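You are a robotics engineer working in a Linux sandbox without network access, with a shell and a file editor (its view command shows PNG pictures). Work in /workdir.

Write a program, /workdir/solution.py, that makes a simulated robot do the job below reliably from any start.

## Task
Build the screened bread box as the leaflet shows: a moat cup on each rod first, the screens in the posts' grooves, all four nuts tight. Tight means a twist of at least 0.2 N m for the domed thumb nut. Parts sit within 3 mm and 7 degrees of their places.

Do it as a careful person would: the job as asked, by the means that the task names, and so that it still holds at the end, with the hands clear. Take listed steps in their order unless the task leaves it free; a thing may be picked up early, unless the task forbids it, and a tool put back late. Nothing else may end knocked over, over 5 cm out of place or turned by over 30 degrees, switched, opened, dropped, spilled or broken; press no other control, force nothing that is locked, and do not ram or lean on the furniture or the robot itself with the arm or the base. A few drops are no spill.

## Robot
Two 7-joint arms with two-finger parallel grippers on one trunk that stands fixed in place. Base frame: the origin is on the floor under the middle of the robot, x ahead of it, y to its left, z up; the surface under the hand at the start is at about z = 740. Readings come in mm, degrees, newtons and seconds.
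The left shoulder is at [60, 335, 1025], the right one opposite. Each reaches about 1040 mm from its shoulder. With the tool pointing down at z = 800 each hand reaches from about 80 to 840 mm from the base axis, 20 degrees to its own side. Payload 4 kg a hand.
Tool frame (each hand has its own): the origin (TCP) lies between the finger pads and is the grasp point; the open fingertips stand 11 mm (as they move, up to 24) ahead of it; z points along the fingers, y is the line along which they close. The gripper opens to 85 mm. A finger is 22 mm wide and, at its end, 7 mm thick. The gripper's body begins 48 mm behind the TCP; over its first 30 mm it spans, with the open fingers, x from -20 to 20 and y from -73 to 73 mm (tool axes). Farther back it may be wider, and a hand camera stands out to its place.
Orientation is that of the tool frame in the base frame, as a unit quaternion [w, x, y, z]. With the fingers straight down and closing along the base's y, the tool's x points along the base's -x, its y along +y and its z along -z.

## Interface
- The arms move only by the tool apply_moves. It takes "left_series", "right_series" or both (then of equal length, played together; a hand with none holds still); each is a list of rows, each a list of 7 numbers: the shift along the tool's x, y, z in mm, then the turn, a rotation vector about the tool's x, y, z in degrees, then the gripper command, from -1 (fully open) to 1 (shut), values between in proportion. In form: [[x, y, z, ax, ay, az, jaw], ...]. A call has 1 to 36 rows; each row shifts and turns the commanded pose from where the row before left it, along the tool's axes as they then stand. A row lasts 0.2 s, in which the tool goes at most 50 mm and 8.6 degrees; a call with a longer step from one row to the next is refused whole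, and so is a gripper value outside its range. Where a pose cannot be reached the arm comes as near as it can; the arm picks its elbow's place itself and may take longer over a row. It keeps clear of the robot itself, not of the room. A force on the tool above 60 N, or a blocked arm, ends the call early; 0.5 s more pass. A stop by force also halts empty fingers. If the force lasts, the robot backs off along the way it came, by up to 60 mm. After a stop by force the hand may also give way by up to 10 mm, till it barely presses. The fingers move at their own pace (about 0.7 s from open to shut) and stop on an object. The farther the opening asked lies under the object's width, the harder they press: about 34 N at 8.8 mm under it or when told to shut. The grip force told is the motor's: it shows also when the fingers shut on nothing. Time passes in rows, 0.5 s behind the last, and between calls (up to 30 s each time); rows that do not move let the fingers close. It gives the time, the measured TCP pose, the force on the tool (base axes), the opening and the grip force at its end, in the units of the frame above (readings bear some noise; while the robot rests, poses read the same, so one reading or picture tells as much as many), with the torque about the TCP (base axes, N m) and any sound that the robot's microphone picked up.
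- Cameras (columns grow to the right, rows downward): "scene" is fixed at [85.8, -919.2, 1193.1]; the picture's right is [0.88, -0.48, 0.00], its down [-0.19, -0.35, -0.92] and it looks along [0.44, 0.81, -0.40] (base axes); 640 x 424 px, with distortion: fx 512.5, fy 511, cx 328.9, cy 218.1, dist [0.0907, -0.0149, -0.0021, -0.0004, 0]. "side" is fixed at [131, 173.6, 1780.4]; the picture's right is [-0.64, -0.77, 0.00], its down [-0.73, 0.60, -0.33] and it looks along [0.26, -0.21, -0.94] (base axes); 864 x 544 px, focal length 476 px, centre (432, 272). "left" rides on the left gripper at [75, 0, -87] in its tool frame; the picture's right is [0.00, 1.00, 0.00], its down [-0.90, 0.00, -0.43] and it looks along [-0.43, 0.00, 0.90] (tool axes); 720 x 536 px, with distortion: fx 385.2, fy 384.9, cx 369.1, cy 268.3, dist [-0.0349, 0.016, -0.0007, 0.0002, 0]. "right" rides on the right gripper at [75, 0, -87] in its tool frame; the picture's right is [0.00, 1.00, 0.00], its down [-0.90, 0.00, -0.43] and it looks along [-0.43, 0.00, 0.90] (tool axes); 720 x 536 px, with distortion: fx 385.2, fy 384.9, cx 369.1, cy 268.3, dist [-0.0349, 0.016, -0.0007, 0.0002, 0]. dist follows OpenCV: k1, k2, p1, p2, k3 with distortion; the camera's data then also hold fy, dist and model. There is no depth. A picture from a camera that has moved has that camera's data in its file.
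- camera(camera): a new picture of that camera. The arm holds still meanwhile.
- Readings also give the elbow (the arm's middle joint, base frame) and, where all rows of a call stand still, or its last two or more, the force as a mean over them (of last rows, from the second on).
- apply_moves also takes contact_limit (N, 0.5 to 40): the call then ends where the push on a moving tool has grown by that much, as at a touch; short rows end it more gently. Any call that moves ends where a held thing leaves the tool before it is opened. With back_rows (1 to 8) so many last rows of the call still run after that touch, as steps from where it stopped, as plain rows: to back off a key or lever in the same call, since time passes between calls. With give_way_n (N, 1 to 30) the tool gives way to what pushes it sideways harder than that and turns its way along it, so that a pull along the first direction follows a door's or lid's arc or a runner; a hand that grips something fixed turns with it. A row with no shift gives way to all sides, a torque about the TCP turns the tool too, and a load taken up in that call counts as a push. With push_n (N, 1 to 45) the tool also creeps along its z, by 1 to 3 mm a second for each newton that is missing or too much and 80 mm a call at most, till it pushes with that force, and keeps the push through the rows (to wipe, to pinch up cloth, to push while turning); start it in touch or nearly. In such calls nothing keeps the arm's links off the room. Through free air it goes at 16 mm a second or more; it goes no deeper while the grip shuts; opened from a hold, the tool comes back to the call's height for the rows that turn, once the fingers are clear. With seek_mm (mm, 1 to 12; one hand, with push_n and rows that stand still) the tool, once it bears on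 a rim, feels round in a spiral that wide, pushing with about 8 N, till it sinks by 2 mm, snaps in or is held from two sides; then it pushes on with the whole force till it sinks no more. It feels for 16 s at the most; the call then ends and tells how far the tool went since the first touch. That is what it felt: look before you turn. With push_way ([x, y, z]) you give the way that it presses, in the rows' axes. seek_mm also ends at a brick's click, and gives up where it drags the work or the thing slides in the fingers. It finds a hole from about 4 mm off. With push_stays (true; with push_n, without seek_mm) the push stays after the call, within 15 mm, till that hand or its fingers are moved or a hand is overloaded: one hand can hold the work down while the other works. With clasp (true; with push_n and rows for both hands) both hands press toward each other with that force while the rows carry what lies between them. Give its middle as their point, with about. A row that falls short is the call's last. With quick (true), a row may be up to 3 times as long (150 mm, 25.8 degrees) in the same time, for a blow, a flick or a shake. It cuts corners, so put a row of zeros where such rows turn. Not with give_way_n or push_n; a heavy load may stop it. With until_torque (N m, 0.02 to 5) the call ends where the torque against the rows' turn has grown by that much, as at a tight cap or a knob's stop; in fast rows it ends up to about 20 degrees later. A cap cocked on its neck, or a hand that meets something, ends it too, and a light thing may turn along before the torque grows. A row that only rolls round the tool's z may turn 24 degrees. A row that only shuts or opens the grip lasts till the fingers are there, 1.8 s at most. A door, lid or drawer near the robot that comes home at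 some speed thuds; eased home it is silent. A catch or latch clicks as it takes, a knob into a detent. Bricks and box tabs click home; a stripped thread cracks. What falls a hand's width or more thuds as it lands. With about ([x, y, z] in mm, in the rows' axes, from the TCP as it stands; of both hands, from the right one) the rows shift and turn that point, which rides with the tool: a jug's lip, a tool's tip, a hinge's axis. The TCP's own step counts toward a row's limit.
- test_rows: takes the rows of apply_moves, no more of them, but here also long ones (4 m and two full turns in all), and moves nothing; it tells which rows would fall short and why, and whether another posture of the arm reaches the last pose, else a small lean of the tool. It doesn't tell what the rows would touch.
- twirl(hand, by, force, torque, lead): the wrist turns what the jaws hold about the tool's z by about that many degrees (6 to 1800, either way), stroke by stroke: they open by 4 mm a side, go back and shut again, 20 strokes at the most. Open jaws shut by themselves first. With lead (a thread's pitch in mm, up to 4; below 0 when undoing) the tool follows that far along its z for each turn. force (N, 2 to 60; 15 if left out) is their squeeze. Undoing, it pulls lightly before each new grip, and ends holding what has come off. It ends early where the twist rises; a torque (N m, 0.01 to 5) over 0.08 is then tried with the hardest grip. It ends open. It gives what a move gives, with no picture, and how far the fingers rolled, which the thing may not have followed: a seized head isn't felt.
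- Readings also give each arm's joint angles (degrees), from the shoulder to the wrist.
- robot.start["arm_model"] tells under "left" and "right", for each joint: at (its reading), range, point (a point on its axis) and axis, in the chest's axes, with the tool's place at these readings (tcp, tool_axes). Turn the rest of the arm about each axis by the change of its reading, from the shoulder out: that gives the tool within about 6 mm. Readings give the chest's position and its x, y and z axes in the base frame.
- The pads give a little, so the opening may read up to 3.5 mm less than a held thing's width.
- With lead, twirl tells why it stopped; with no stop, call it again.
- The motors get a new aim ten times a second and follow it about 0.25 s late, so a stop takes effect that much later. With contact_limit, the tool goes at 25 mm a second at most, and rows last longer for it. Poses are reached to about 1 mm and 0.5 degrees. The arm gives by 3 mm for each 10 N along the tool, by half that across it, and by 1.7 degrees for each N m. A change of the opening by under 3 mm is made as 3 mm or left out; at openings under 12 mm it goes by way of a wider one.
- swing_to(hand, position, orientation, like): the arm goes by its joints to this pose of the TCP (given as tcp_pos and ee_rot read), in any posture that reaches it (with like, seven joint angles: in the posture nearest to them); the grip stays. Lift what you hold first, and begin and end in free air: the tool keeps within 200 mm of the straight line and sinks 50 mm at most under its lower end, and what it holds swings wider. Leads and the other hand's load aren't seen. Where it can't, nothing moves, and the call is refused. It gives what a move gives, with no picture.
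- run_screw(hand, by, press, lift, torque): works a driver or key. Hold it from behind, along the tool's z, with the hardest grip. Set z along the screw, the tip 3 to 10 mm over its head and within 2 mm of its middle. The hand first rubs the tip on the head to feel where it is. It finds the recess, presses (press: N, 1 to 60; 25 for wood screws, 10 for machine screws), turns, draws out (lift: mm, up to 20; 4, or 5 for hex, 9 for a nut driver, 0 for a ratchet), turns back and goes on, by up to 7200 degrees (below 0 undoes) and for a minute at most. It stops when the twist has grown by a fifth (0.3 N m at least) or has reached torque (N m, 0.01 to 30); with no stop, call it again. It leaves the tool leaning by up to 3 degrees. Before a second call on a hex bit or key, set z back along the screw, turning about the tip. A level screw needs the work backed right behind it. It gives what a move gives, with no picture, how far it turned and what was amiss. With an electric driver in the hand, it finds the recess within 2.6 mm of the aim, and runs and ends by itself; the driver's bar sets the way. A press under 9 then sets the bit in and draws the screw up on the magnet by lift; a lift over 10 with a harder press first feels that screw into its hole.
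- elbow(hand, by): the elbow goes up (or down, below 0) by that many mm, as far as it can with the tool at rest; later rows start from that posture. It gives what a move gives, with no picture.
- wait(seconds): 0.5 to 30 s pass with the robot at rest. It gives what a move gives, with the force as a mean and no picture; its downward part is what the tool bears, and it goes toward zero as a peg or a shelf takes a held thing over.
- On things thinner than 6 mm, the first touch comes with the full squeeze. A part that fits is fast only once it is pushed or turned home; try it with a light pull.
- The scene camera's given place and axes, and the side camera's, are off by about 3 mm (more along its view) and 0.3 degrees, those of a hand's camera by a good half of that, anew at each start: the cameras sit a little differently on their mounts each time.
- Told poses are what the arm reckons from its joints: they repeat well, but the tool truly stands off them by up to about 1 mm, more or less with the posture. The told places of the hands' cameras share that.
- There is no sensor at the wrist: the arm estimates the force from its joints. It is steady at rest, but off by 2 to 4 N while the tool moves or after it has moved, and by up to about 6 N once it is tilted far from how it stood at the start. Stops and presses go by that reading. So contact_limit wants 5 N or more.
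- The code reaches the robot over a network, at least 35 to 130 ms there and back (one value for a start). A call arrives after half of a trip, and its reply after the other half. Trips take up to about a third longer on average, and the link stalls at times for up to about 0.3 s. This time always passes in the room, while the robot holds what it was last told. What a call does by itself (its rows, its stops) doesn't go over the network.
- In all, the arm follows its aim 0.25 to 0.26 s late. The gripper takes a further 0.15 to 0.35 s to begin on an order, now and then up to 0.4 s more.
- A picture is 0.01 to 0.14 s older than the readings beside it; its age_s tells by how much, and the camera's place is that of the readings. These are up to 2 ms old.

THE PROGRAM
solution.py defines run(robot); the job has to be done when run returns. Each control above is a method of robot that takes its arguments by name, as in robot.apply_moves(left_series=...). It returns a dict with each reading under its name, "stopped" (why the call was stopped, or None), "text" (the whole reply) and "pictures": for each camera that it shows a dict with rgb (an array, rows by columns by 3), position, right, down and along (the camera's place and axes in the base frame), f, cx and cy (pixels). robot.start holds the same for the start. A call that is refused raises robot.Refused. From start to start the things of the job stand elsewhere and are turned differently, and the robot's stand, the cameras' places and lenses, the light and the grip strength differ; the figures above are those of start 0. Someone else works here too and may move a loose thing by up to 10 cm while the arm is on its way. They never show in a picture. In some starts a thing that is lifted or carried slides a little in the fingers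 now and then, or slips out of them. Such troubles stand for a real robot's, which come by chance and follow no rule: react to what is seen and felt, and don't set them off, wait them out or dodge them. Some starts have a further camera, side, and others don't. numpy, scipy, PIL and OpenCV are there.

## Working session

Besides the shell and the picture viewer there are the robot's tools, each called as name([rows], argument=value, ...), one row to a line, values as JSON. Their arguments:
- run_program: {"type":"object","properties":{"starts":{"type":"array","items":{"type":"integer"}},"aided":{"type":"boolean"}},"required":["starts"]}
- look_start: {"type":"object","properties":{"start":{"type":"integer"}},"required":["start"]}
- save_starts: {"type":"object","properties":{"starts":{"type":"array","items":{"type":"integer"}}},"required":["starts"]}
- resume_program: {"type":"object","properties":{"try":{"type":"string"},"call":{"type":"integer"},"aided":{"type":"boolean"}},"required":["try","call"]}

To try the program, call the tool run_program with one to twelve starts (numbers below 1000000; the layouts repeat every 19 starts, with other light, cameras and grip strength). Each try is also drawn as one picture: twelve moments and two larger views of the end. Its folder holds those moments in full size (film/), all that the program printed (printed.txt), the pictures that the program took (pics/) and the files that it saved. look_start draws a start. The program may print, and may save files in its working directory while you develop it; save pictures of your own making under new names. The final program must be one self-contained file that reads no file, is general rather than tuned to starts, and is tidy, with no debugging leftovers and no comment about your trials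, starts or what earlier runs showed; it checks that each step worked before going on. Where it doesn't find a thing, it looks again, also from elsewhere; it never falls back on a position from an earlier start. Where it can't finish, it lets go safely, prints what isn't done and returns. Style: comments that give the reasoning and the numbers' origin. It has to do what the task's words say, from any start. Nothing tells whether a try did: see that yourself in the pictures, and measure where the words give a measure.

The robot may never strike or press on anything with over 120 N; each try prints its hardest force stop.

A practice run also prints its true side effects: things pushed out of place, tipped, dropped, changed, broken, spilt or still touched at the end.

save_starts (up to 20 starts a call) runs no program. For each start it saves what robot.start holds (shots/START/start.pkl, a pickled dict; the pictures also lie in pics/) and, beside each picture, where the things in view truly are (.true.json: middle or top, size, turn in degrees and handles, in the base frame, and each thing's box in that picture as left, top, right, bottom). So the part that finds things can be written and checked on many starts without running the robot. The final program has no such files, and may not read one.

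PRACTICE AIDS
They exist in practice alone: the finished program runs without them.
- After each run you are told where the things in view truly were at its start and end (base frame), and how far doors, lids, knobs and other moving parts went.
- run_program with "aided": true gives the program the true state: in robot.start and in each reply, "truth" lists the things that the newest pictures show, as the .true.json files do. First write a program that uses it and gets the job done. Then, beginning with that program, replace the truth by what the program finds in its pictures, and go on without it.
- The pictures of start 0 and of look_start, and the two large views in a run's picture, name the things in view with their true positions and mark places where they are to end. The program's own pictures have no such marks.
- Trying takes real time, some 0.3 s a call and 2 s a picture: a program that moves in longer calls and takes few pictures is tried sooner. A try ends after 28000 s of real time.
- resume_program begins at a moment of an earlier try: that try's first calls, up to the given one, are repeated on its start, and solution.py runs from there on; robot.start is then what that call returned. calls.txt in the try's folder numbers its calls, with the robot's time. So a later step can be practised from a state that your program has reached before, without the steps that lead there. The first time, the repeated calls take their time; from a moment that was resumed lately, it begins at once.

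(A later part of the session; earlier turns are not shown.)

```bash
cd /workdir; sed -n 1,330p src/g_job.py
```

```text
# ------------------------------------------------------------------ the job

TABLE_BOX = box((190, 1000), (-1400, 700), (TABLE - 40, TABLE - 3))
# Camera places (x, y, z) and the tool's bearing and lean for a look over the left half of the
# table; those for the right half are their mirror images. Later looks are from a little aside.
SURVEY = [(340, 330, 1150, 0, -18), (360, 60, 1150, 0, -18), (450, 20, 1120, 80, 0),
          (560, 60, 1160, 170, -25), (560, 330, 1160, 180, -25), (500, 400, 1120, 260, 0)]
SURVEY_SHIFTS = (0, 0), (30, 60), (-20, -30)
WORK_AREA = (500, 0), (280, 600)         # its middle, and how far it reaches from there
HOVER = 5                                # a part is lined up this far over where it may catch


def offset(thing, target):
    """The farthest that any of a thing's edges lies off its place, sideways."""
    points = thing.shape.edges[:, 0]
    return np.linalg.norm((moved(thing.pose, points) - moved(target, points))[:, :2], axis=1).max()


class Scene:
    """What is known of the things on the table, and the looking and getting about that it takes."""

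    def __init__(self, robot):
        state = dict(robot.start)
        self.arms = left, right = [Arm(robot, name, state) for name in ('left', 'right')]
        left.other, right.other = right, left
        self.fixtures, self.plinth, self.things = {'table': [TABLE_BOX], 'robot': [TRUNK, NECK]}, None, []
        self.survey_shifts = itertools.cycle(SURVEY_SHIFTS)

    def built(self):
        return [self.plinth] + [thing for thing in self.things if thing.carrier is self.plinth]

    def loose(self, shape=None):
        return [thing for thing in self.things
                if thing.carrier is None and thing is not self.plinth and shape in (None, thing.shape)]

    def obstacles(self, *without):
        return np.concatenate([*self.fixtures.values(), solid(thing for thing in self.things if thing not in without)])

    # -------------------------------------------------------------- getting about

    def swing_room(self, arm, joints):
        return swing_room(arm, arm.joints, joints, np.concatenate([self.obstacles(), arm.other.boxes()]))

    def park(self, arm):
        if abs(arm.joints - HOME).max() < 8:
            return
        for _ in range(3):
            if self.swing_room(arm, HOME) > 10:
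                break
            arm.move(shift(-15, 20 * arm.side, 40) @ arm.aim)
        arm.swing(HOME)

    def park_both(self):
        for arm in sorted(self.arms, key=lambda arm: -self.swing_room(arm, HOME)):
            self.park(arm)

    def travel(self, arm, joints):
        """Takes one arm to a posture, and the other one out of its way."""
        if self.swing_room(arm.other, HOME) < 10:
            self.park(arm)
        self.park(arm.other)
        if self.swing_room(arm, joints) < 10:
            self.park(arm)
        arm.swing(joints)

    def draw_in(self):
        """Lifts both hands over whatever may be on the table, before any of it has been seen."""
        for arm in self.arms:
            x, y, z = arm.aim[:3, 3]
            drawn = shift(min(480 - x, 0), arm.side * max(200 - arm.side * y, 0), max(1080 - z, 0))
            arm.move(raised(arm.aim, 1030), drawn @ arm.aim)

    # -------------------------------------------------------------- looking

    def look_around(self):
        shots, (dx, dy) = [], next(self.survey_shifts)
        for arm in self.arms:
            tools = [shift(x + dx, arm.side * (y + dy), z) @ downward(arm.side * yaw, lean) @ shift(*-CAMERA[:3, 3])
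                     for x, y, z, yaw, lean in SURVEY]
            joints, _ = posture_for(arm, tools, self.obstacles())
            if joints is None:
                raise Trouble(f'the {arm.name} arm finds no way to look over the table')
            self.travel(arm, joints)
            for tool in tools:
                arm.move(tool)
                shots.append(arm.look())
        return shots

    def find_plinth(self, shots):
        """Once a board hides the plinth from above, that board shows where it has got to."""
        boards = [thing for thing in self.things if thing.carrier and thing.shape in (FLOOR, ROOF)]
        shape, foot = (boards[-1].shape, boards[-1].pose[2, 3]) if boards else (PLINTH, TABLE)
        found = find(shape, foot, shots, [], *WORK_AREA)
        if not found:
            raise Trouble('the plinth is not to be seen')
        # It looks the same from both sides. Its front is the side toward the robot, or the right.
        pose, before = found[0].pose, yaw_of(self.plinth.pose) if self.plinth else -135
        self.plinth = self.plinth or found[0]
        self.plinth.link = Link(upright((*pose[:2, 3], TABLE), before + wrap(yaw_of(pose) - before, 180)),
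                                sliding(PLINTH, 5, 2))

    def note_fixtures(self, shots):
        """The stands, the risers under the boards and the rack of the screens, as first seen."""
        self.fixtures.setdefault('stands', stands(shots, self.plinth))
        for board in self.loose(FLOOR) + self.loose(ROOF):
            self.fixtures.setdefault(board.shape.name, placed(at_height(board.pose, TABLE), [box(66, 60, (0, 20))]))
        screens = self.loose(LONG_SCREEN) + self.loose(SHORT_SCREEN)
        if len(screens) == 4:
            x, y, _ = np.mean([screen.pose[:3, 3] for screen in screens], 0)
            rack = upright((x, y, TABLE), yaw_of(screens[0].pose))
            self.fixtures.setdefault('rack', placed(rack, [box(57, 71, (0, 45))]))

    def survey(self):
        """Finds the plinth and the parts that are not on it. Returns whether all were found."""
        shots = self.look_around()
        self.find_plinth(shots)
        self.things = self.built()
        # The big things come first: they tell how the cameras sit, and they hide small ones.
        for group, blurs in (BOARDS, (4, 2.5, 1.5, 1)), ((*SCREENS, POSTS, CUPS, NUTS), (1.5, 1)):
            for step in group:
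                shapes = [POST, FALLEN_POST] if step is POSTS else [step.shape]
                for shape in shapes:
                    missing = len(step.seats) - sum(thing.shape in shapes for thing in self.things)
                    self.things += find(shape, step.foot, shots, self.things, *WORK_AREA, missing)
            fit(self.things, shots, blurs=blurs)
        for thing in [self.plinth] + self.loose():
            settle(thing, 0.5)
        for arm in self.arms:        # a dozen pictures have told six times better how the camera sits
            arm.mount = Link(arm.mount.pose, MOUNT_SPREAD / 6)
        self.note_fixtures(shots)
        note('survey', self, shots)
        return len(self.things) == 1 + sum(len(step.seats) for step in LEAFLET)

    def check_loose(self, part, arm):
        """Measures a part on the table from close by; it and its neighbours have to be where they were."""
        shots = [arm.look()]
        if part.shape is POST:
            find_grooves(part, shots, self.things)
        else:
            search(part.link, [part], shots, self.things, sliding(part.shape, 2, 10 if part.shape is NUT else 3))
        settle(part, 2)
        seen = fit(self.things, shots)
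        note('close', self, shots, part, near=[(s.thing.shape.name[:4], s.count, round(agreement([s]), 2)) for s in seen])
        if evidence(seen, part) < 0:
            raise Trouble(f'the {part.shape.name} is not where it was')
        for each in seen:
            if each.count > 80 and agreement([each]) < each.thing.shape.chance / 2:
                raise Trouble(f'a {each.thing.shape.name} is no longer where it was')

    def measure(self, part, eyes, with_box=True, earlier=()):
        """Measures a held or fitted part against what is built so far, with the cameras of the
        arms in eyes and any earlier shots. Returns whether it was seen."""
        if part.carrier in self.arms and part.carrier.width < 2:
            raise Trouble(f'the {part.shape.name} has slipped out of the fingers')
        shots, built = [*earlier, *(arm.look() for arm in eyes)], self.built() if with_box else []
        if with_box:         # the plinth is loose, and any touch may have nudged it
            relocate(self.plinth.link, built, shots, self.things, sliding(PLINTH, 2.5, 1.2))
            for shot in shots:
                search(shot.links[0], built, [shot], self.things, TOOL_SPREAD)
            settle(self.plinth, 1.5)
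        relocate(part.link, [part], shots, self.things, part.link.spread)
        if part.shape is POST and part.carrier is self.plinth:
            find_grooves(part, shots, self.things)
            part.link.expected = part.link.pose
        seen = fit(list(dict.fromkeys([part, *built])), shots, self.things, (2, 1.2, 0.8))
        settle(self.plinth, 0.5)
        note('measure', self, shots, part, match=[(s.count, round(agreement([s]), 2)) for s in seen if s.thing is part],
             built=[round(agreement([s for s in seen if s.thing is not part and s.shot is shot]), 2) for shot in shots])
        if with_box and evidence([each for each in seen if each.thing is not part]) < 0:
            raise Trouble('the plinth is not where it was')
        return evidence(seen, part) > 0


class Insertion:
    """Gets the part that a hand holds over the plinth down onto its seat, and lets it go."""

    def __init__(self, job, step, leg):
        self.job, self.step, self.arm, self.grip, self.part = job, step, leg.arm, leg.grip, leg.origin.part
        self.seat, self.eyes = step.seats[leg.goal.seat] @ leg.goal.spin, [leg.arm]

    def target(self, height):
        """Where the part belongs while it is height over its seat."""
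        pose = self.job.plinth.pose @ self.seat
        if self.step in SCREENS:
            # Posts have play on their rods, so the grooves are taken as they were measured.
            grooves = [moved(post.pose, np.array(groove)) for post in self.job.seated[POSTS].values()
                       for groove in ((8, 0, 105), (0, 8, 105))]
            a, b = (min(grooves, key=lambda groove: np.linalg.norm(groove - moved(pose, np.array([end, 0, 105]))))
                    for end in np.array([-1, 1]) * self.part.shape.patch[1])
            pose = frame((a + b) / 2 - 105 * Z, b - a, Z)
        if self.part.shape.round:
            pose = frame(pose[:3, 3], self.part.pose[:3, 0], Z)
        return shift(z=height) @ pose

    @property
    def height(self):
        return self.part.pose[2, 3] - self.target(0)[2, 3]

    def aim_at(self, height, change=np.eye(4)):
        return self.arm.aim_for(self.target(height) @ change @ inv(self.part.link.pose))

    def measure(self):
        if not self.job.measure(self.part, self.eyes):
            raise Trouble(f'the {self.part.shape.name} is not to be seen in the hand')

    def watch(self, tried):
        """Brings the free hand's camera to where it sees the part go in, and not along a line of
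        sight that was tried before."""
        job, arm, part, seat = self.job, self.arm, self.part, self.target(0)
        poses = along([arm.aim] + [pose for pose, _ in placing(self.grip, seat, self.step.short)], 40, 20)
        trace, _ = arm.chain.follow(arm.joints[None], poses)
        obstacles = np.concatenate([job.obstacles(), *placed(poses, hand_boxes(40)), *arm.chain.links(trace[:, 0])])
        hover, edges = self.target(self.step.entry + HOVER), part.shape.edges[::7, 0]
        screening = np.concatenate([solid(job.built()[1:]), arm.boxes(), placed(seat @ self.grip.hold, hand_boxes(20))])
        points = np.concatenate([moved(hover, edges), moved(seat, edges)])
        if self.step in BOARDS:              # a board hides the plinth from above
            points = np.concatenate([moved(hover @ shift(z=part.shape.height), edges),
                                     moved(job.plinth.pose, PLINTH.edges[::9, 0])])
            screening = np.concatenate([screening, placed(hover, part.shape.boxes)])
        # The working hand's camera tells little along its own sight, and it sees a screen edge on.
        blind = [seat[:3, 0]] * 2 if self.step in SCREENS else [unit((part.pose - arm.aim @ CAMERA)[:3, 3])]
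        job.park(arm.other)
        joints = viewpoint(arm.other, points, np.array(blind + tried), self.step.elevations, screening, obstacles)
        self.eyes = [arm]
        if joints is None:
            note('no viewpoint')
        if joints is not None:
            arm.other.swing(joints)
            self.eyes.append(arm.other)
            tried.append(unit(points.mean(0) - (arm.other.aim @ CAMERA)[:3, 3]))

    def line_up(self):
        arm, height = self.arm, self.step.entry + HOVER
        for _ in range(3):
            goal = self.aim_at(height)
            arm.go(raised(arm.aim, goal[2, 3] + 3), shift(z=3) @ goal, goal, mm=6, degrees=2)
            self.measure()
            note('line', miss=difference(self.part.pose, self.target(height)).round(2), offset=round(offset(self.part, self.target(height)), 2))
            if offset(self.part, self.target(height)) < 1.1:
                break

    def wiggle(self):
        """Rubs a big part round on whatever has caught it, by about the play that it has to find.
        The robot's own seeking pushes so hard that the part would tip in the fingers."""
        middle, start = self.part.pose, self.arm.aim
        poses = [middle @ upright(min(0.5 + k / 18, 1.4) * turn(Z, 50 * k)[:3, 0], 0.45 * np.sin(k / 2.5))
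                 @ inv(middle) @ start for k in range(30)]
        self.arm.move(*poses, start)

    def enter(self):
        """Feels the part onto its rods or into its grooves, and returns whether it went. A rod is
        thinner for its last 12 mm, and the holes have about 0.8 mm of play where it widens."""
        arm, past = self.arm, max(self.step.entry - 18, self.step.short - 1)
        self.measure()
        for attempt in range(4):
            self.line_up()
            # A steady error in the measurement would spoil all tries alike, so later ones go round it.
            goal = shift(*0.8 * (attempt > 0) * turn(Z, 120 * attempt)[:3, 0]) @ self.aim_at(past)
            stopped = arm.move(at_height(goal, arm.aim[2, 3] - 3), goal, mm=2.5, contact_limit=6)
            self.measure()
            note('down', height=round(self.height, 1), stopped=stopped and stopped[:50], force=arm.state[arm.name + '_force'])
            if self.height > past + 3:
                if self.step in BOARDS + SCREENS:
                    self.wiggle()
                    arm.move(goal, mm=2.5, contact_limit=5)
                else:
                    arm.feel()
                self.measure()
                note('down', felt=round(self.height, 1))
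            if self.height < past + 3:
                return True
        arm.go(raised(arm.aim, self.aim_at(self.step.entry + 20)[2, 3]), mm=6)
        return False

    def slide(self):
        """Lowers the part, now that rods or grooves guide it."""
        arm, short = self.arm, self.step.short
        for attempt in range(6):
            if self.height < short + 1.3:
                break
            change = np.eye(4)
            if self.step is POSTS:
                # The floor board's rim passes 0.5 mm from the post's two outer faces, so its foot
                # is swung inward by 2 mm as it goes by there; later tries vary that.
                inward = turn(Z, 45 + 30 * (0, 1, -1)[attempt % 3])[:3, 0]
                change = shift(*inward * (2 + attempt / 5)) @ turn(np.cross(inward, Z), 0.9)
            if self.height > short + 20:
                arm.move(self.aim_at(short + 15), mm=4, contact_limit=12)
            stopped = arm.move(self.aim_at(short + 8, change), self.aim_at(short - 1, change), mm=2.5, degrees=0.5, contact_limit=8 + attempt)
            self.measure()
            note('down', slid=round(self.height, 1), stopped=stopped and stopped[:50], force=arm.state[arm.name + '_force'])
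        if self.height > short + 1.3:
            raise Trouble(f'the {self.part.shape.name} catches {self.height:.0f} mm over its seat')
        if self.step is POSTS:        # back out toward the rim, which leaves the screens the most room
            arm.move(self.aim_at(0.5, shift(-0.3, -0.3)))

    def leave_to_plinth(self):
        """From now on the part counts as lying on the plinth, and is looked for at its seat."""
        pose = self.target(self.step.short * (self.step is NUTS))
        self.part.carrier, self.part.link = self.job.plinth, Link(inv(self.job.plinth.pose) @ pose, spread_of(2, 2))

    def let_go(self):
        arm, seat = self.arm, shift(z=self.step.short * (self.step is NUTS)) @ self.job.plinth.pose @ self.seat
        slipped = shift(*(arm.link.pose - seat @ self.grip.hold)[:2, 3])
        route = [(arm.aim_for(slipped @ pose), opening) for pose, opening in leaving(self.grip, seat)]
        arm.grip(route[0][1])
        self.leave_to_plinth()
        arm.follow(route[1:-1], 12)
        arm.go(route[-1][0])

    def run(self):
        tried = []
        try:
            while True:
                self.watch(tried)
                if self.enter():
                    break
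                if len(tried) == 3 or len(self.eyes) == 1:
                    raise Trouble(f'the {self.part.shape.name} does not go in')
            self.slide()
        except Trouble:
            if not self.arm.holds(self.grip.width) and self.height < self.step.entry + HOVER + 3:
                self.leave_to_plinth()       # it may well have slid down to its seat
            raise
        self.let_go()
        if not (self.job.measure(self.part, self.eyes) and self.job.confirm(self.step, self.part)):
            raise Trouble(f'the {self.part.shape.name} does not sit right')
```

```bash
cd /workdir; sed -n 331,604p src/g_job.py; cat rec.py mk.sh ed.py par.sh brief.sh
```

```text
class Job(Scene):
    def __init__(self, robot):
        super().__init__(robot)
        self.seated = {step: {} for step in LEAFLET}     # step: {number of the seat: part}
        self.tight = set()                               # numbers of seats
        self.leg = None                                  # the one under way
        self.doubts = collections.Counter()
        self.lost_at = np.zeros(3)                       # where a part last slipped out

    # -------------------------------------------------------------- handling

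    def grasp(self, leg):
        leg.arm.grip(SHUT)
        if not leg.arm.holds(leg.grip.width):
            raise Trouble(f'the fingers shut to {leg.arm.width} mm on the {leg.origin.part.shape.name}')

    def hold(self, leg):
        """From now on the part rides with the hand. The pads fix it across their faces, but it may
        slide and turn between them."""
        part, spread = leg.origin.part, spread_of((3, 0.7, 3), (1.5, 3, 1.5), leg.grip.hold)
        self.leg, part.carrier, part.link = leg, leg.arm, Link(inv(leg.grip.hold), spread)

    def take(self, leg, step=None):
        """Returns whether the part is in the hand; it is not if the close look upsets the plan."""
        self.leg, arm, grip, part = leg, leg.arm, leg.grip, leg.origin.part
        note('way', what=part.shape.name, arm=arm.name, at=part.pose[:3, 3].round(), seat=leg.goal.seat, to=leg.goal.pose[:3, 3].round(), worth=round(leg.worth))
        self.travel(arm, leg.joints)
        pose, opening = taking(grip, leg.origin.pose)[1]
        arm.go(pose, opening=opening)
        if part.carrier is None:
            self.check_loose(part, arm)
        elif not self.measure(part, [arm]):
            self.things.remove(part)
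            raise Trouble(f'the {part.shape.name} is not on the plinth')
        origin = leg.origin._replace(pose=part.pose @ leg.origin.spin)
        route = taking(grip, origin.pose)
        if part.carrier and self.confirm(step, part) or room(route, self.obstacles(part)) < 1 \
                or abs(wrap(yaw_of(origin.pose) - yaw_of(leg.origin.pose))) > 25:
            arm.go(raised(arm.aim, HIGH))
            return False
        route = [(arm.aim_for(pose), opening) for pose, opening in route[1:]]
        shut = [opening for _, opening in route].index(SHUT)
        arm.follow(route[:shut], 10)
        self.grasp(leg)
        self.hold(leg._replace(origin=origin if part.carrier is None else origin._replace(route=None)))
        arm.follow(route[shut + 1:-1], 10)
        arm.go(shift(z=min(45, route[-1][0][2, 3] - arm.aim[2, 3])) @ arm.aim, mm=12)
        arm.go(route[-1][0], mm=25)
        return True

    def carry(self, leg):
        leg.arm.go(*carrying(leg.arm.aim, leg.goal.route(leg.grip, leg.goal.pose)[0][0], leg.long_way), mm=30)

    def take_over(self, leg):
        arm, giver, part = leg.arm, leg.arm.other, leg.origin.part
        note('way', what='over', arm=arm.name, worth=round(leg.worth))
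        arm.swing(leg.joints)
        arm.grip(36)
        if not self.measure(part, self.arms, with_box=False):
            raise Trouble(f'the {part.shape.name} is not to be seen in the hand')
        arm.follow([(arm.aim_for(pose), opening) for pose, opening in receiving(leg.grip, part.pose @ leg.origin.spin)], 8)
        self.grasp(leg)
        giver.grip(36)
        self.hold(leg)
        giver.follow([(giver.aim @ shift(z=-60), 36)], 10)
        self.park(giver)

    def put_down(self, leg):
        """Lowers a part till it meets the table, lets go, and looks whether it stands."""
        arm, part, route = leg.arm, leg.origin.part, leaving(leg.grip, leg.goal.pose)
        arm.go(shift(z=20) @ route[0][0], mm=20)
        arm.move(shift(z=-1) @ route[0][0], mm=2.5, contact_limit=5)
        arm.grip(route[0][1])
        pose = leg.goal.pose @ inv(SET_ASIDE[part.shape][1])
        part.shape = POST if part.shape is FALLEN_POST else part.shape
        part.carrier, part.link = None, Link(pose, sliding(part.shape, 2, 5))
        arm.follow(route[1:-1], 12)
        self.check_loose(part, arm)
        arm.go(route[-1][0])

    def put_back(self, leg):
        """Takes a part that is still in the hand back the way it came, and lets go of it there.
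        Where there is no such way, it is lowered onto what is under it."""
        arm, route = leg.arm, taking(leg.grip, leg.origin.pose)
        if leg.origin.route is not taking:
            arm.move(at_height(arm.aim, HIGH - 100), mm=4, contact_limit=5)
            return
        arm.move(raised(arm.aim, route[-1][0][2, 3]), mm=6, contact_limit=20)
        self.park(arm.other)
        back = carrying(route[-1][0], leg.goal.route(leg.grip, leg.goal.pose)[0][0], leg.long_way)
        arm.go(*back[nearest(back, arm.aim)::-1], mm=30)
        for pose, opening in route[-2::-1]:
            arm.move(pose, opening=opening, mm=6, degrees=2, contact_limit=6)

    def free_hands(self):
        """Gets both hands empty, out of the work and parked, however things stand."""
        leg, self.leg = self.leg, None
        for part in [thing for thing in self.things if thing.carrier in self.arms]:
            self.things.remove(part)
            self.lost_at = part.pose[:3, 3]
            if leg.arm.holds(leg.grip.width):
                self.put_back(leg)
        for arm in self.arms:
            if arm.aim[2, 3] < HIGH - 1 or arm.opening == SHUT:
                arm.grip(min(arm.width + 12, FULL_OPENING))
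                arm.move(arm.aim @ shift(z=-45), mm=8, contact_limit=15)
                arm.move(raised(arm.aim, HIGH + 20), mm=15)
        self.park_both()

    # -------------------------------------------------------------- the steps

    def confirm(self, step, part):
        """Notes a part as seated if it was measured within the task's 3 mm and 7 degrees of a
        free seat. A nut is only stuck on its rod so far."""
        for number, seat in enumerate(step.seats):
            pose = inv(seat) @ part.link.pose
            turned = 0 if part.shape.round else abs(wrap(yaw_of(pose), part.shape.period))
            miss = pose[:3, 3] - Z * step.short * (step is NUTS)
            if number not in self.seated[step] and np.linalg.norm(miss) < 3 and np.hypot(turned, tilt_of(pose)) < 7:
                note('seated', miss=miss.round(1), turned=round(turned, 1), tilt=round(tilt_of(pose), 1))
                self.seated[step][number] = part
                part.link = Link(part.link.pose, spread_of(0.7, 1))
                return True
        return False

    def origins(self, parts, obstacles):
        """Of a fallen post, the end nearer to where it slipped out is taken to be its foot."""
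        ends = [End(taking, part.pose @ spin, obstacles(part), spin, part) for part in parts for spin in part.shape.spins]
        return [end._replace(cost=10 * (end.part.shape is FALLEN_POST and (self.lost_at - end.pose[:3, 3]) @ end.pose[:3, 0] < 0))
                for end in ends]

    def way_to_seat(self, step, parts, obstacles):
        around = obstacles(*parts) if len(parts) == 1 else obstacles()
        goals = [End(functools.partial(placing, short=step.short), self.plinth.pose @ seat @ spin, around, spin, seat=number)
                 for number, seat in enumerate(step.seats) if number not in self.seated[step] for spin in step.shape.spins]
        return plan_way(self.arms, step, self.origins(parts, obstacles), goals, self.doubts)

    def set_aside(self, parts):
        """Stands one of the parts on the most open spot in front of the work. Returns whether
        there was a way to do so."""
        if parts[0].shape not in SET_ASIDE:
            return False
        (grips, standing), obstacles = SET_ASIDE[parts[0].shape], self.obstacles()
        spots = np.array([shift(x, y, TABLE) for x in range(300, 481, 30) for y in range(-420, 421, 30)])
        costs = abs(spots[:, 1, 3]) / 100 - clearance(placed(spots, [box(15, 15, (0, 100))]), obstacles[1:], 100) / 10
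        goals = [End(placing, spots[k] @ turn(Z, yaw) @ standing, obstacles, cost=costs[k] - costs.min())
                 for k in np.argsort(costs)[:12:2] for yaw in range(0, 360, 45)]
        leg = plan_leg(self.arms, grips, self.origins(parts, self.obstacles), goals, self.doubts)
        if leg and self.take(leg):
            self.carry(leg)
            self.put_down(leg)
        return leg is not None

    def clear_nuts(self):
        """Fetches the nuts that the finished box would put out of reach."""
        gone = [thing for thing in self.loose() if thing.shape is not NUT]
        walls = placed(self.plinth.pose, [box(105, 85, (FLOOR_SEAT, NUT_SEAT))])
        for nut in self.loose(NUT):
            if not self.way_to_seat(NUTS, [nut], lambda *parts: np.concatenate([self.obstacles(*gone, *parts), walls])):
                self.set_aside([nut])

    def make_way(self, step, parts):
        """Sets aside one of some parts that no hand can bring to its seat, or else a neighbour
        that is in the way."""
        if self.set_aside(parts):
            return
        near = [thing for thing in self.loose() if thing not in parts and thing.shape in SET_ASIDE]
        near.sort(key=lambda thing: np.linalg.norm(thing.pose[:3, 3] - parts[0].pose[:3, 3]) - thing.shape.height)
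        helps = parts[0].shape is not step.shape \
            or self.way_to_seat(step, parts, lambda *without: self.obstacles(*without, *near[:3]))
        if not (helps and any(self.set_aside([thing]) for thing in near[:3])):
            raise Trouble(f'there is no way for a {parts[0].shape.name} to its seat')

    def fit_part(self, step):
        """A part that is on the plinth but not known to sit right comes first, a fallen one last."""
        doubtful = [part for part in self.built() if part.shape is step.shape and part not in self.seated[step].values()]
        parts = doubtful or self.loose(step.shape) or step is POSTS and self.loose(FALLEN_POST)
        if not parts:
            raise Trouble(f'no {step.shape.name} is to be seen')
        legs = parts[0].shape is step.shape and self.way_to_seat(step, parts, self.obstacles)
        if not legs:
            self.make_way(step, parts)
        elif self.take(legs[0], step):
            self.carry(legs[0])
            for leg in legs[1:]:
                self.take_over(leg)
                self.carry(leg)
            Insertion(self, step, legs[-1]).run()

    def screw_down(self, arm, poses):
        """Turns the nut between the fingers stroke by stroke, with the hardest grip. The arm's
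        reading of the twist is off by up to 0.25 N m now and then, so one stop says little and
        it takes three in a row. Weak fingers slip on a tight nut without any stop."""
        turns = stops = 0
        while stops < 3 and turns < NUTS.short / PITCH + 3:
            arm.grip(SHUT)
            if not arm.holds(NUTS.grips[0].width):
                raise Trouble(f'the fingers shut to {arm.width} mm on the nut')
            stopped = arm.move(*poses[1:], until_torque=1.5 * TIGHT)
            stops, reached = (stops + 1) * bool(stopped), nearest(poses, arm.aim)
            turns += reached * STROKE_ROW / 360
            arm.grip(36)
            note('stroke', turns=round(turns, 1), stops=stops, w=arm.width)
            arm.go(*poses[reached::-1])

    def tighten(self, number):
        nut, seat = self.seated[NUTS][number], NUTS.seats[number]
        arm, joints, grip, spin, sweep = plan_strokes(self.arms, nut, self.obstacles(nut), self.doubts)
        note('way', what='strokes', arm=arm.name, seat=number, grip=NUTS.grips.index(grip), sweep=sweep)

        def stroke():
            return [arm.aim_for(pose) for pose in stroking(upright(nut.pose[:3, 3], yaw_of(nut.pose)) @ spin, grip, sweep)]

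        self.travel(arm, joints)
        arm.go(shift(z=45) @ stroke()[0], opening=38)
        if not self.measure(nut, [arm]):
            raise Trouble('a nut is not to be seen on its rod')
        poses = stroke()
        arm.follow([(poses[0], 38)], 10)
        # From now on the nut is looked for at any turn, and at any height on its thread.
        nut.link = Link(shift(z=1.5) @ seat, spread_of((0.5, 0.5, 2.5), (0.5, 0.5, 10)))
        self.screw_down(arm, poses)
        # The views from the two ends of a stroke together tell its height.
        arm.go(*poses[1:])
        first = arm.look()
        arm.go(*poses[-2::-1])
        seen = self.measure(nut, [arm], earlier=[first])
        arm.go(raised(arm.aim, HIGH))
        gap = (nut.link.pose - seat)[2, 3]
        note('nut', gap=round(gap, 2), seen=seen)
        if not seen or gap > 1.5:
            raise Trouble('a nut is not down on the roof')
        nut.link = Link(nut.link.pose, spread_of(0.7, 1))
        self.tight.add(number)

    def build(self):
        """Goes on from wherever the work stands."""
        for step in LEAFLET:
            if step is FLOORS and not self.seated[FLOORS]:
                self.clear_nuts()
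            # Besides one round for each part there are some for a new plan or for setting one aside.
            for _ in range(4 * len(step.seats)):
                if len(self.seated[step]) < len(step.seats):
                    self.fit_part(step)
            if len(self.seated[step]) < len(step.seats):
                raise Trouble(f'the {step.shape.name} step makes no headway')
        for number in 0, 2, 1, 3:        # crosswise, which keeps the roof level
            if number not in self.tight:
                self.tighten(number)

    def undone(self):
        missing = {step.shape.name: len(step.seats) - len(self.seated[step]) for step in LEAFLET}
        return [f'{count} x {name} to fit' for name, count in missing.items() if count] \
            + [f'{4 - len(self.tight)} x nut to tighten'] * (len(self.tight) < 4)


def run(robot):
    job = Job(robot)
    job.draw_in()
    for round_left in range(8, -1, -1):
        try:
            job.free_hands()
            if not (job.undone() and round_left):
                break
            if not job.survey():
                job.survey()
            job.build()
        except (Trouble, robot.Refused) as trouble:
            print(f'Trouble: {trouble}.')
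            note('trouble', what=str(trouble)[:100])
            if job.leg:
                job.doubts[job.leg.arm, job.leg.grip] += 1
    print('Not done: ' + ', '.join(job.undone()) if job.undone() else 'The bread box is built.')

# ---- development recorder (not part of the final program) ----
import pickle as _pk, time as _tm, traceback as _tb
np.set_printoptions(suppress=True,linewidth=200,precision=2)
_KIND={'bread box plinth':PLINTH,'rimmed floor board':FLOOR,'green roof board':ROOF,'moat cup':CUP,'grooved post':POST,'long fly screen':LONG_SCREEN,'short fly screen':SHORT_SCREEN,'domed thumb nut':NUT}
_R=None; _NOTES=[]; _SNAP=[]
class _Rec:
    def __init__(s,r):
        s._r=r; s.start=r.start; s.Refused=r.Refused; s.log=[('start',{},s._slim(r.start))]; s.clock=0; s.npic=0
    def _slim(s,d):
        d=dict(d); d['pictures']={c:{k:v for k,v in p.items() if k!='rgb'} for c,p in d.get('pictures',{}).items()}; return d
    def __getattr__(s,n):
        f=getattr(s._r,n)
        def g(*a,**k):
            try: r=f(*a,**k)
            except s.Refused as e:
                s.log.append((n,k,{'refused':str(e)})); note('refused',n=n,why=str(e)[:100]); raise
            s.log.append((n,k,s._slim(r))); s.clock=r.get('clock',s.clock); s.npic+=n=='camera'
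            if r.get('stopped') and 'as much as was asked' not in r['stopped']: note('STOP',why=r['stopped'][:150])
            return r
        return g
def _true(shots_n,thing):
    best=None
    for n,k,r in _R.log[-shots_n:]:
        for t in r.get('truth',[]):
            if _KIND.get(t['name']) is (POST if thing.shape is FALLEN_POST else thing.shape):
                d=np.array(t['centre'])-moved(thing.pose,np.array([0,0,thing.shape.height/2]))
                if best is None or np.linalg.norm(d)<np.linalg.norm(best[0]): best=d,t
    return best
def note(tag,job=None,shots=(),part=None,**k):
    txt=' '.join(f'{a}={b}' for a,b in k.items()).replace('np.float64','').replace('np.float32','')
    if part is not None:
        txt+=f' at={part.pose[:3,3].round(1)} tilt={tilt_of(part.pose):.1f}'
        t,p=_true(len(shots),part),_true(len(shots),job.plinth)
        if t: txt+=f' true-est={t[0][:2].round(1)} foot={t[1]["foot_top_z"][0]}'
        if p: txt+=f' plinth={p[0][:2].round(1)}'
    elif tag=='survey':
        txt+=' '.join(f"{t.shape.name[:5]}({t.pose[0,3]:.0f},{t.pose[1,3]:.0f},{yaw_of(t.pose):.0f})" for t in job.things)
    if job is not None:
        _SNAP.append(dict(tag=tag,call=len(_R.log)-1,pic=_R.npic,part=job.things.index(part) if part in job.things else None,
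            things=[(t.shape.name,t.pose,getattr(t.carrier,'name',t.carrier and 'plinth')) for t in job.things],fixtures=dict(job.fixtures),expected=[t.link.expected for t in job.things],
            cams=[s.pose for s in shots],mounts=[a.mount.pose for a in job.arms],tools=[a.link.pose for a in job.arms]))
    _NOTES.append(f'{len(_R.log)-1:4d} p{_R.npic} t{_R.clock:.0f} c{_tm.process_time():.0f} {tag} {txt}')
_run=run
def run(robot):
    global _R
    _R=r=_Rec(robot)
    try: _run(r)
    except Exception: _NOTES.append(_tb.format_exc()); print(_tb.format_exc()[-300:])
    finally:
        open('notes.txt','w').write('\n'.join(_NOTES)+'\n'); _pk.dump(r.log,open('log.pkl','wb')); _pk.dump(_SNAP,open('snap.pkl','wb'))
cat src/*.py "$@" rec.py > solution.py
def sub(f,a,b,n=1):
    f='/workdir/src/'+f if '.py' in f and '/' not in f else f
    s=open(f).read(); assert s.count(a)==n,(f,a,s.count(a)); open(f,'w').write(s.replace(a,b))
def between(f,a,b,new):
    f='/workdir/src/'+f; s=open(f).read(); i=s.index(a); j=s.index(b,i+1) if b else len(s); open(f,'w').write(s[:i]+new+s[j:])
#!/bin/sh
# par.sh script "args 1" "args 2"
export OMP_NUM_THREADS=1 OPENBLAS_NUM_THREADS=1
python3 $1 $2 > o1.txt 2>&1 &
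python3 $1 $3 > o2.txt 2>&1
wait; cat o1.txt o2.txt
#!/bin/sh
# brief.sh run [pattern]
grep -E "${2:- (way|down|seated|STOP|refused|stroke|nut|no viewpoint|trouble) }" runs/$1/notes.txt | awk '{ $2=""; $4=""; print }' | sed -e 's/stopped=stopped in row \([0-9]*\) ([a-z]* hand): the force on the[a-z ]*/row\1 /' -e 's/  */ /g' -e 's/stopped=None//' | cut -c1-${W:-130}
```

```bash
cd /workdir; cat dev.py mock.py worlds.py show.py calls.py; ls runs | tail -20; ls runs/027_start12 | head -20
```

```text
import glob,pickle,json,time,sys,os
def note(*a,**k): pass
for _f in sorted(glob.glob('/workdir/src/*.py')): exec(compile(open(_f).read(),_f,'exec'))
np.set_printoptions(suppress=True,linewidth=170,precision=2)
KIND={'bread box plinth':PLINTH,'rimmed floor board':FLOOR,'green roof board':ROOF,'moat cup':CUP,'grooved post':POST,'long fly screen':LONG_SCREEN,'short fly screen':SHORT_SCREEN,'domed thumb nut':NUT}
class Fake:
    class Refused(Exception): pass
    def camera(s,camera): return s.reply
def replay(run,model_from=None):
    """yields (index, arms, shot, truth) for each camera call of a logged run"""
    d=f'/workdir/runs/{run}'; L=pickle.load(open(d+'/log.pkl','rb'))
    st=dict(L[0][2])
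    if 'arm_model' not in st: st['arm_model']=pickle.load(open('/workdir/shots/0/start.pkl','rb'))['arm_model']
    fk=Fake(); arms={n:Arm(fk,n,st) for n in('left','right')}
    arms['left'].other,arms['right'].other=arms['right'],arms['left']
    files={c:[f for f in sorted(glob.glob(f'{d}/pics/*_{c}.png'),key=lambda f:int(f.split('/')[-1].split('_')[0])) if '/000_' not in f] for c in arms}
    for i,(n,k,r) in enumerate(L):
        if n=='camera':
            c=k['camera']
            if c not in arms: continue
            f=files[c].pop(0); p=dict(r['pictures'][c]); p['rgb']=cv2.imread(f)[:,:,::-1].copy()
            fk.reply={'pictures':{c:p}}; sh=arms[c].look(); sh.file=f; sh.arm=arms[c]; sh.i=i
            yield i,arms,sh,r.get('truth',[])
        elif 'refused' not in r and i:
            st.update(r)
            for c,a in arms.items():
                if k.get('hand')==c or c+'_series' in k: a.link=Link(a.pose,TOOL_SPREAD)
def true_things(truths):
    T=[]
    for t in truths:
        sh=KIND[t['name']]; p=np.array([*t['centre'][:2],t['foot_top_z'][0]])
        if any(o.shape is sh and np.linalg.norm(o.pose[:3,3]-p)<12 for o in T): continue
        th=Thing(sh,upright(p,t['yaw']),sliding(sh,20,10)); th.true=th.pose; T.append(th)
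    return T
def draw(shot,seen,scale=2,box_=None):
    im=cv2.resize(shot.rgb[:,:,::-1],None,fx=scale,fy=scale,interpolation=cv2.INTER_CUBIC)
    for s in seen:
        if s.shot is not shot: continue
        m=s.pull(np.zeros(1),1.0)[0]
        for p,w in zip(s.pixels,m):
            cv2.circle(im,tuple(np.round(((p+.5)*scale-.5)*8).astype(int).tolist()),8,(0,255,0) if w>.4 else (0,0,255),-1,cv2.LINE_AA,3)
    if box_ is not None:
        x0,y0,x1,y1=[int(v*scale) for v in box_]; im=im[max(y0,0):y1,max(x0,0):x1]
    return im
def draw_boxes(shot,boxes,im,scale=2,col=(255,0,255)):
    for b in boxes:
        for ax in range(3):
            o=[a for a in range(3) if a!=ax]
            for s1 in(1,-1):
                for s2 in(1,-1):
                    P=b[0]+s1*b[1+o[0]]*b[4,o[0]]+s2*b[1+o[1]]*b[4,o[1]]+np.linspace(-1,1,12)[:,None]*b[1+ax]*b[4,ax]
                    px,ok=shot.project(P)
                    for j in range(11):
                        if ok[j] and ok[j+1]: cv2.line(im,tuple((px[j]*scale).astype(int).tolist()),tuple((px[j+1]*scale).astype(int).tolist()),col,1,cv2.LINE_AA)
    return im
SURVEYS=[r.split('/')[-1] for r in sorted(glob.glob('/workdir/runs/01[89]_*'))]
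def survey_data(run):
    R=list(replay(run)); return R[0][1],[r[2] for r in R],true_things([t for r in R for t in r[3]])
SH={s.name:s for s in [*KIND.values(),FALLEN_POST]}
class Re:
    """rebuilds the job of a logged run just after (after=True) or before a note at a call number"""
    def __init__(s,run,call,after=True,tag=None):
        d=f'/workdir/runs/{run}'; L=s.L=pickle.load(open(d+'/log.pkl','rb')); S=pickle.load(open(d+'/snap.pkl','rb'))
        k=[i for i,x in enumerate(S) if x['call']==call and tag in(None,x['tag'])][0]; now=S[k]; sn=now if after else S[k-1]
        fk=Fake(); fk.start=dict(L[0][2]); job=s.job=Job(fk); st=job.arms[0].state; arms={a.name:a for a in job.arms}
        for a,m in zip(job.arms,sn['mounts']): a.mount=Link(m,MOUNT_SPREAD/6)
        job.fixtures=sn['fixtures'] if isinstance(sn['fixtures'],dict) else {'all':sn['fixtures']}; job.things=[]
        for j,(n,p,c) in enumerate(sn['things']):
            t=Thing(SH[n],p,sliding(SH[n],2,2)); job.things.append(t)
            if n=='plinth': job.plinth=t
            elif c=='plinth': t.carrier=job.plinth; t.link=Link(inv(job.plinth.pose)@p,spread_of(.7,1))
            if now['things'][j][2] in arms:
                c=now['things'][j][2]; t.carrier=arms[c]; src=sn if sn['things'][j][2]==c else now
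                lp=inv(src['tools'][c=='right'])@src['things'][j][1]; t.link=Link(lp,spread_of((3,.7,3),(1.5,3,1.5),inv(lp)))
                if 'expected' in now: t.link.expected=now['expected'][j]
        s.part=job.things[now['part']] if now['part'] is not None else None
        files={c:[f for f in sorted(glob.glob(f'{d}/pics/*_{c}.png'),key=lambda f:int(f.split('/')[-1].split('_')[0])) if '/000_' not in f] for c in arms}
        pics=[]; n=len(now['cams'])
        for i,(nm,kw,r) in enumerate(L[:call+1]):
            if nm=='camera': pics.append((kw['camera'],r,files[kw['camera']].pop(0)))
            elif i and 'refused' not in r: st.update(r)
        for a in job.arms: a.aim=a.pose; a.link=Link(a.pose,TOOL_SPREAD)
        s.shots=[]; s.truth=[]; s.pics=pics[-n:]; s.fk=fk
        for c,r,f in s.pics: s.shots.append(s.look(c)); s.truth+=r.get('truth',[])
        s.eyes=[arms[c] for c,_,_ in s.pics]
        if after:
            for a,p in zip(job.arms,sn['tools']): a.link.pose=p
    def look(s,name):
        c,r,f=[p for p in s.pics if p[0]==name][0]
        p=dict(r['pictures'][c]); p['rgb']=cv2.imread(f)[:,:,::-1].copy(); s.fk.reply={'pictures':{c:p}}
        sh=Arm.look([a for a in s.job.arms if a.name==c][0]); sh.file=f; return sh
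    def live(s):
        for a in s.job.arms: a.look=(lambda n:lambda:s.last.append(s.look(n)) or s.last[-1])(a.name)
        s.last=[]
    def show(s,out='v1.png',scale=1.3,shots=None,raw=False):
        shots=shots or s.shots; seen=sightings(s.job.things,shots,[],3)
        im=np.hstack([draw(x,[] if raw else seen,scale) for x in shots]); cv2.imwrite(out,im); return seen
"""kinematic mock: perfect vision, no contacts; reports planning failures, joint limits and near misses"""
import dev
from dev import *
VERB=os.environ.get('V')
W={**pickle.load(open('w1.pkl','rb')),**pickle.load(open('w2.pkl','rb'))}
if os.path.exists('w3.pkl'): W.update(pickle.load(open('w3.pkl','rb')))
def load_world(job,n):
    T,F=W[n]; job.things=[Thing(SH[k],p,sliding(SH[k],1,1)) for k,p in T]; job.plinth=job.things[0]; job.fixtures=dict(F)
class Mock:
    class Refused(Exception): pass
    def __init__(s,n):
        from lib_dev import start
        s.start=start(n%19); s.st=dict(s.start); s.time=0; s.job=None; s.warn=[]; s.what=''; s.part=None
        s.A={k:Arm(None,k,s.st) for k in('left','right')}; s.cmd={k:a.pose for k,a in s.A.items()}
        for k,a in s.A.items(): s.set(k,a.joints); s.cmd[k]=a.pose
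        s.start=dict(s.st); s.n=0
    def set(s,k,q):
        P=s.A[k].chain.forward(q[None])[0][0]; x,y,z,w=Rotation.from_matrix(P[:3,:3]).as_quat()
        s.st.update({k+'_joint angles':q.tolist(),k+'_tcp_pos':P[:3,3].tolist(),k+'_ee_rot':[w,x,y,z]})
    def reply(s,stopped=None): return dict(s.st,stopped=stopped)
    def check(s,k,Q,kind):
        j=s.job
        if j is None or j.plinth is None: return
        a=[a for a in j.arms if a.name==k][0]; Q=np.array(Q); P=a.chain.forward(Q)[0]
        ob=np.concatenate([*j.fixtures.values(),solid(t for t in j.things if t.carrier is not a and (t is not s.part or kind=='swing'))])
        H=placed(P,hand_boxes(s.st[k+'_width']))
        g=min(clearance(H[:,4:],ob).min(),clearance(a.chain.links(Q),ob).min())
        o=min(clearance(H,a.other.boxes()).min(),clearance(a.chain.links(Q),a.other.boxes()).min())
        e=a.chain.ease(Q).min()
        if g<(8 if kind=='swing' else 1.5) or o<10 or e<2: s.warn.append(f'[{s.what} {k[0]} {kind} gap{g:.0f} arm{o:.0f} ease{e:.0f}]')
    def apply_moves(s,**kw):
        k='left' if 'left_series' in kw else 'right'; rows=kw[k+'_series']; a=s.A[k]; q=a.joints[None]; Q=[]
        assert 0<len(rows)<=36
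        for r in rows:
            assert np.linalg.norm(r[:3])<=50 and np.linalg.norm(r[3:6])<=8.6 and abs(r[6])<=1,r
            s.cmd[k]=s.cmd[k]@nudged(np.eye(4),np.array(r[:6]))
            for _ in range(4): q,m=a.chain.toward(q,s.cmd[k]); q=np.clip(q,*a.chain.range.T)
            Q.append(q[0]); s.time+=max(.2,np.linalg.norm(r[:3])/25*('contact_limit' in kw))
        w=(1-rows[-1][6])*42.5
        s.st[k+'_width']=max(w,s.thick) if w<1 else w
        s.set(k,q[0]); s.time+=.7; s.check(k,Q,'move')
        if 'until_torque' in kw:
            s.n+=1
            if s.n%20>16: return s.reply('torque')
        return s.reply()
    def swing_to(s,hand,position,orientation,like):
        q0=s.A[hand].joints; s.check(hand,np.linspace(q0,like,30),'swing')
        s.set(hand,np.array(like)); s.cmd[hand]=s.A[hand].pose; s.time+=7; return s.reply()
def play_(n):
    r=Mock(n); job=Job(r); r.job=job; r.thick=0; out=[]; t0=time.process_time()
    def note(tag,*a,**k):
        if VERB: print(tag,k)
        if tag=='way':
            r.what=f"{k['what'][:5]}{k.get('seat','')}"; out.append(f"{r.what}:{k['arm'][0]}{k.get('worth',k.get('grip'))}")
        if tag=='no viewpoint': out.append('(blind)')
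    dev.note=note
    def survey():
        job.look_around()
        if job.plinth is None: load_world(job,n)
        return True
    job.survey=survey; job.check_loose=lambda *a:True
    def measure(part,eyes,**k):
        if 'earlier' in k: part.link.pose=shift(z=-1.5)@part.link.pose
        r.time+=.3*len(eyes); return True
    job.measure=measure
    for a in job.arms: a.look=lambda:None
    take=job.take
    def take_(leg,*a): r.thick=leg.grip.width; r.part=leg.origin.part; return take(leg,*a)
    job.take=take_
    tighten=job.tighten
    def tighten_(k): r.part=job.seated[NUTS][k]; r.thick=25; r.n=0; tighten(k)
    job.tighten=tighten_
    job.draw_in(); job.free_hands(); job.survey()
    for _ in range(20):
        try: job.build(); break
        except Trouble as t:
            out.append(f'!!{t}'); todo=[s for s in LEAFLET if len(job.seated[s])<len(s.seats)]
            if todo:
                step=todo[0]; parts=[p for p in job.things if p.shape is step.shape and p not in job.seated[step].values()]
                seat=[k for k in range(len(step.seats)) if k not in job.seated[step]][0]
                p=parts[0] if parts else Thing(step.shape,np.eye(4),np.eye(6))
                out.append(str(p.pose[:2,3].round()))
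                p.carrier=job.plinth; p.link=Link(step.seats[seat],np.eye(6)); job.seated[step][seat]=p
            else: job.tight.add([k for k in (0,2,1,3) if k not in job.tight][0])
            for a in job.arms: r.set(a.name,HOME); r.cmd[a.name]=r.A[a.name].pose; a.state.update(r.st); a.aim=a.pose; a.link=Link(a.pose,TOOL_SPREAD)
    job.free_hands()
    short=[o for o in out if not o.startswith(('cup','post','long','short','nut')) or 'None' in o] if not os.environ.get('A') else out
    print(n,f't={r.time:.0f} cpu={time.process_time()-t0:.0f}',*short,*dict.fromkeys(r.warn),flush=True)
if __name__=='__main__':
    for n in map(int,sys.argv[1:]): play_(n)
"""runs the survey offline on recorded pictures; checks it against the truth and saves the worlds for the mock"""
from dev import *
out={}
for run in sys.argv[2:]:
    R=[]
    for r in replay(run):
        R.append(r)
        if len(R)==12: break
    arms=R[0][1]; T=true_things([t for r in R for t in r[3]])
    fk=Fake(); fk.start=pickle.load(open('shots/0/start.pkl','rb')); job=Job(fk); job.arms=[arms['left'],arms['right']]
    job.look_around=lambda:[r[2] for r in R]; t0=time.process_time(); ok=job.survey(); err={}
    for t in job.things:
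        d=min([(np.linalg.norm((o.pose-t.pose)[:2,3]),abs(wrap(yaw_of(o.pose)-yaw_of(t.pose),t.shape.period or 1))) for o in T if o.shape is t.shape] or [(99,0)])
        err.setdefault(t.shape.name[:5],[]).append(f'{d[0]:.0f}'+(f'/{d[1]:.0f}' if d[1]>4 and t.shape is not NUT else ''))
    n=int(run.split('start')[1])%19
    print(run,n,ok,f'{time.process_time()-t0:.0f}s',' '.join(f"{k}:{','.join(v)}" for k,v in err.items()),flush=True)
    out[n]=([(t.shape.name,t.pose) for t in job.things],{getattr(k,'name',k):np.array(v) for k,v in job.fixtures.items()})
pickle.dump(out,open(sys.argv[1],'wb'))
from dev import *
ims=[]
for a in sys.argv[1:]:
    run,call=a.split(':')[:2]; r=Re(run,int(call)); r.show(scale=0.9,raw=a.endswith(':r')); ims.append(cv2.imread('v1.png'))
W=max(i.shape[1] for i in ims)
cv2.imwrite('v1.png',np.vstack([np.pad(i,((0,0),(0,W-i.shape[1]),(0,0))) for i in ims]))
import pickle,sys,numpy as np
from scipy.spatial.transform import Rotation as R
np.set_printoptions(suppress=True,linewidth=220,precision=1)
L=pickle.load(open(f'runs/{sys.argv[1]}/log.pkl','rb')); a,b=int(sys.argv[2]),int(sys.argv[3]); st={}
for i,(n,k,r) in enumerate(L[:b+1]):
    st.update(r)
    if i<a or n=='camera': continue
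    h=k.get('hand') or ('left' if 'left_series' in k else 'right'); w,x,y,z=st[h+'_ee_rot']; M=R.from_quat([x,y,z,w]).as_matrix()
    print(i,n[:5],h[0],len(k.get(h+'_series',[])),{a:b for a,b in k.items() if a in('contact_limit','until_torque','seek_mm')} or '',np.array(st[h+'_tcp_pos']),f'yaw{np.degrees(np.arctan2(-M[1,0],-M[0,0])):.0f} w{st[h+"_width"]}',np.array(st[h+'_force']).round(),*([np.array(st[h+'_joint angles']).round()] if len(sys.argv)>4 else []),(r.get('stopped') or r.get('refused') or '')[:60],'|'.join(l[:110] for l in r.get('text','').splitlines() if not l.startswith(('clock','left','right','chest','stopped'))))
023_start5
023_start6
024_start0
024_start1
024_start2
024_start6
025_start0
025_start1
025_start2
025_start3
025_start6
025_start9
026_start0
026_start12
027_start12
027_start13
027_start14
027_start18
027_start2
027_start4
calls.txt
film
film.png
log.pkl
notes.txt
pics
printed.txt
snap.pkl
solution.py
```

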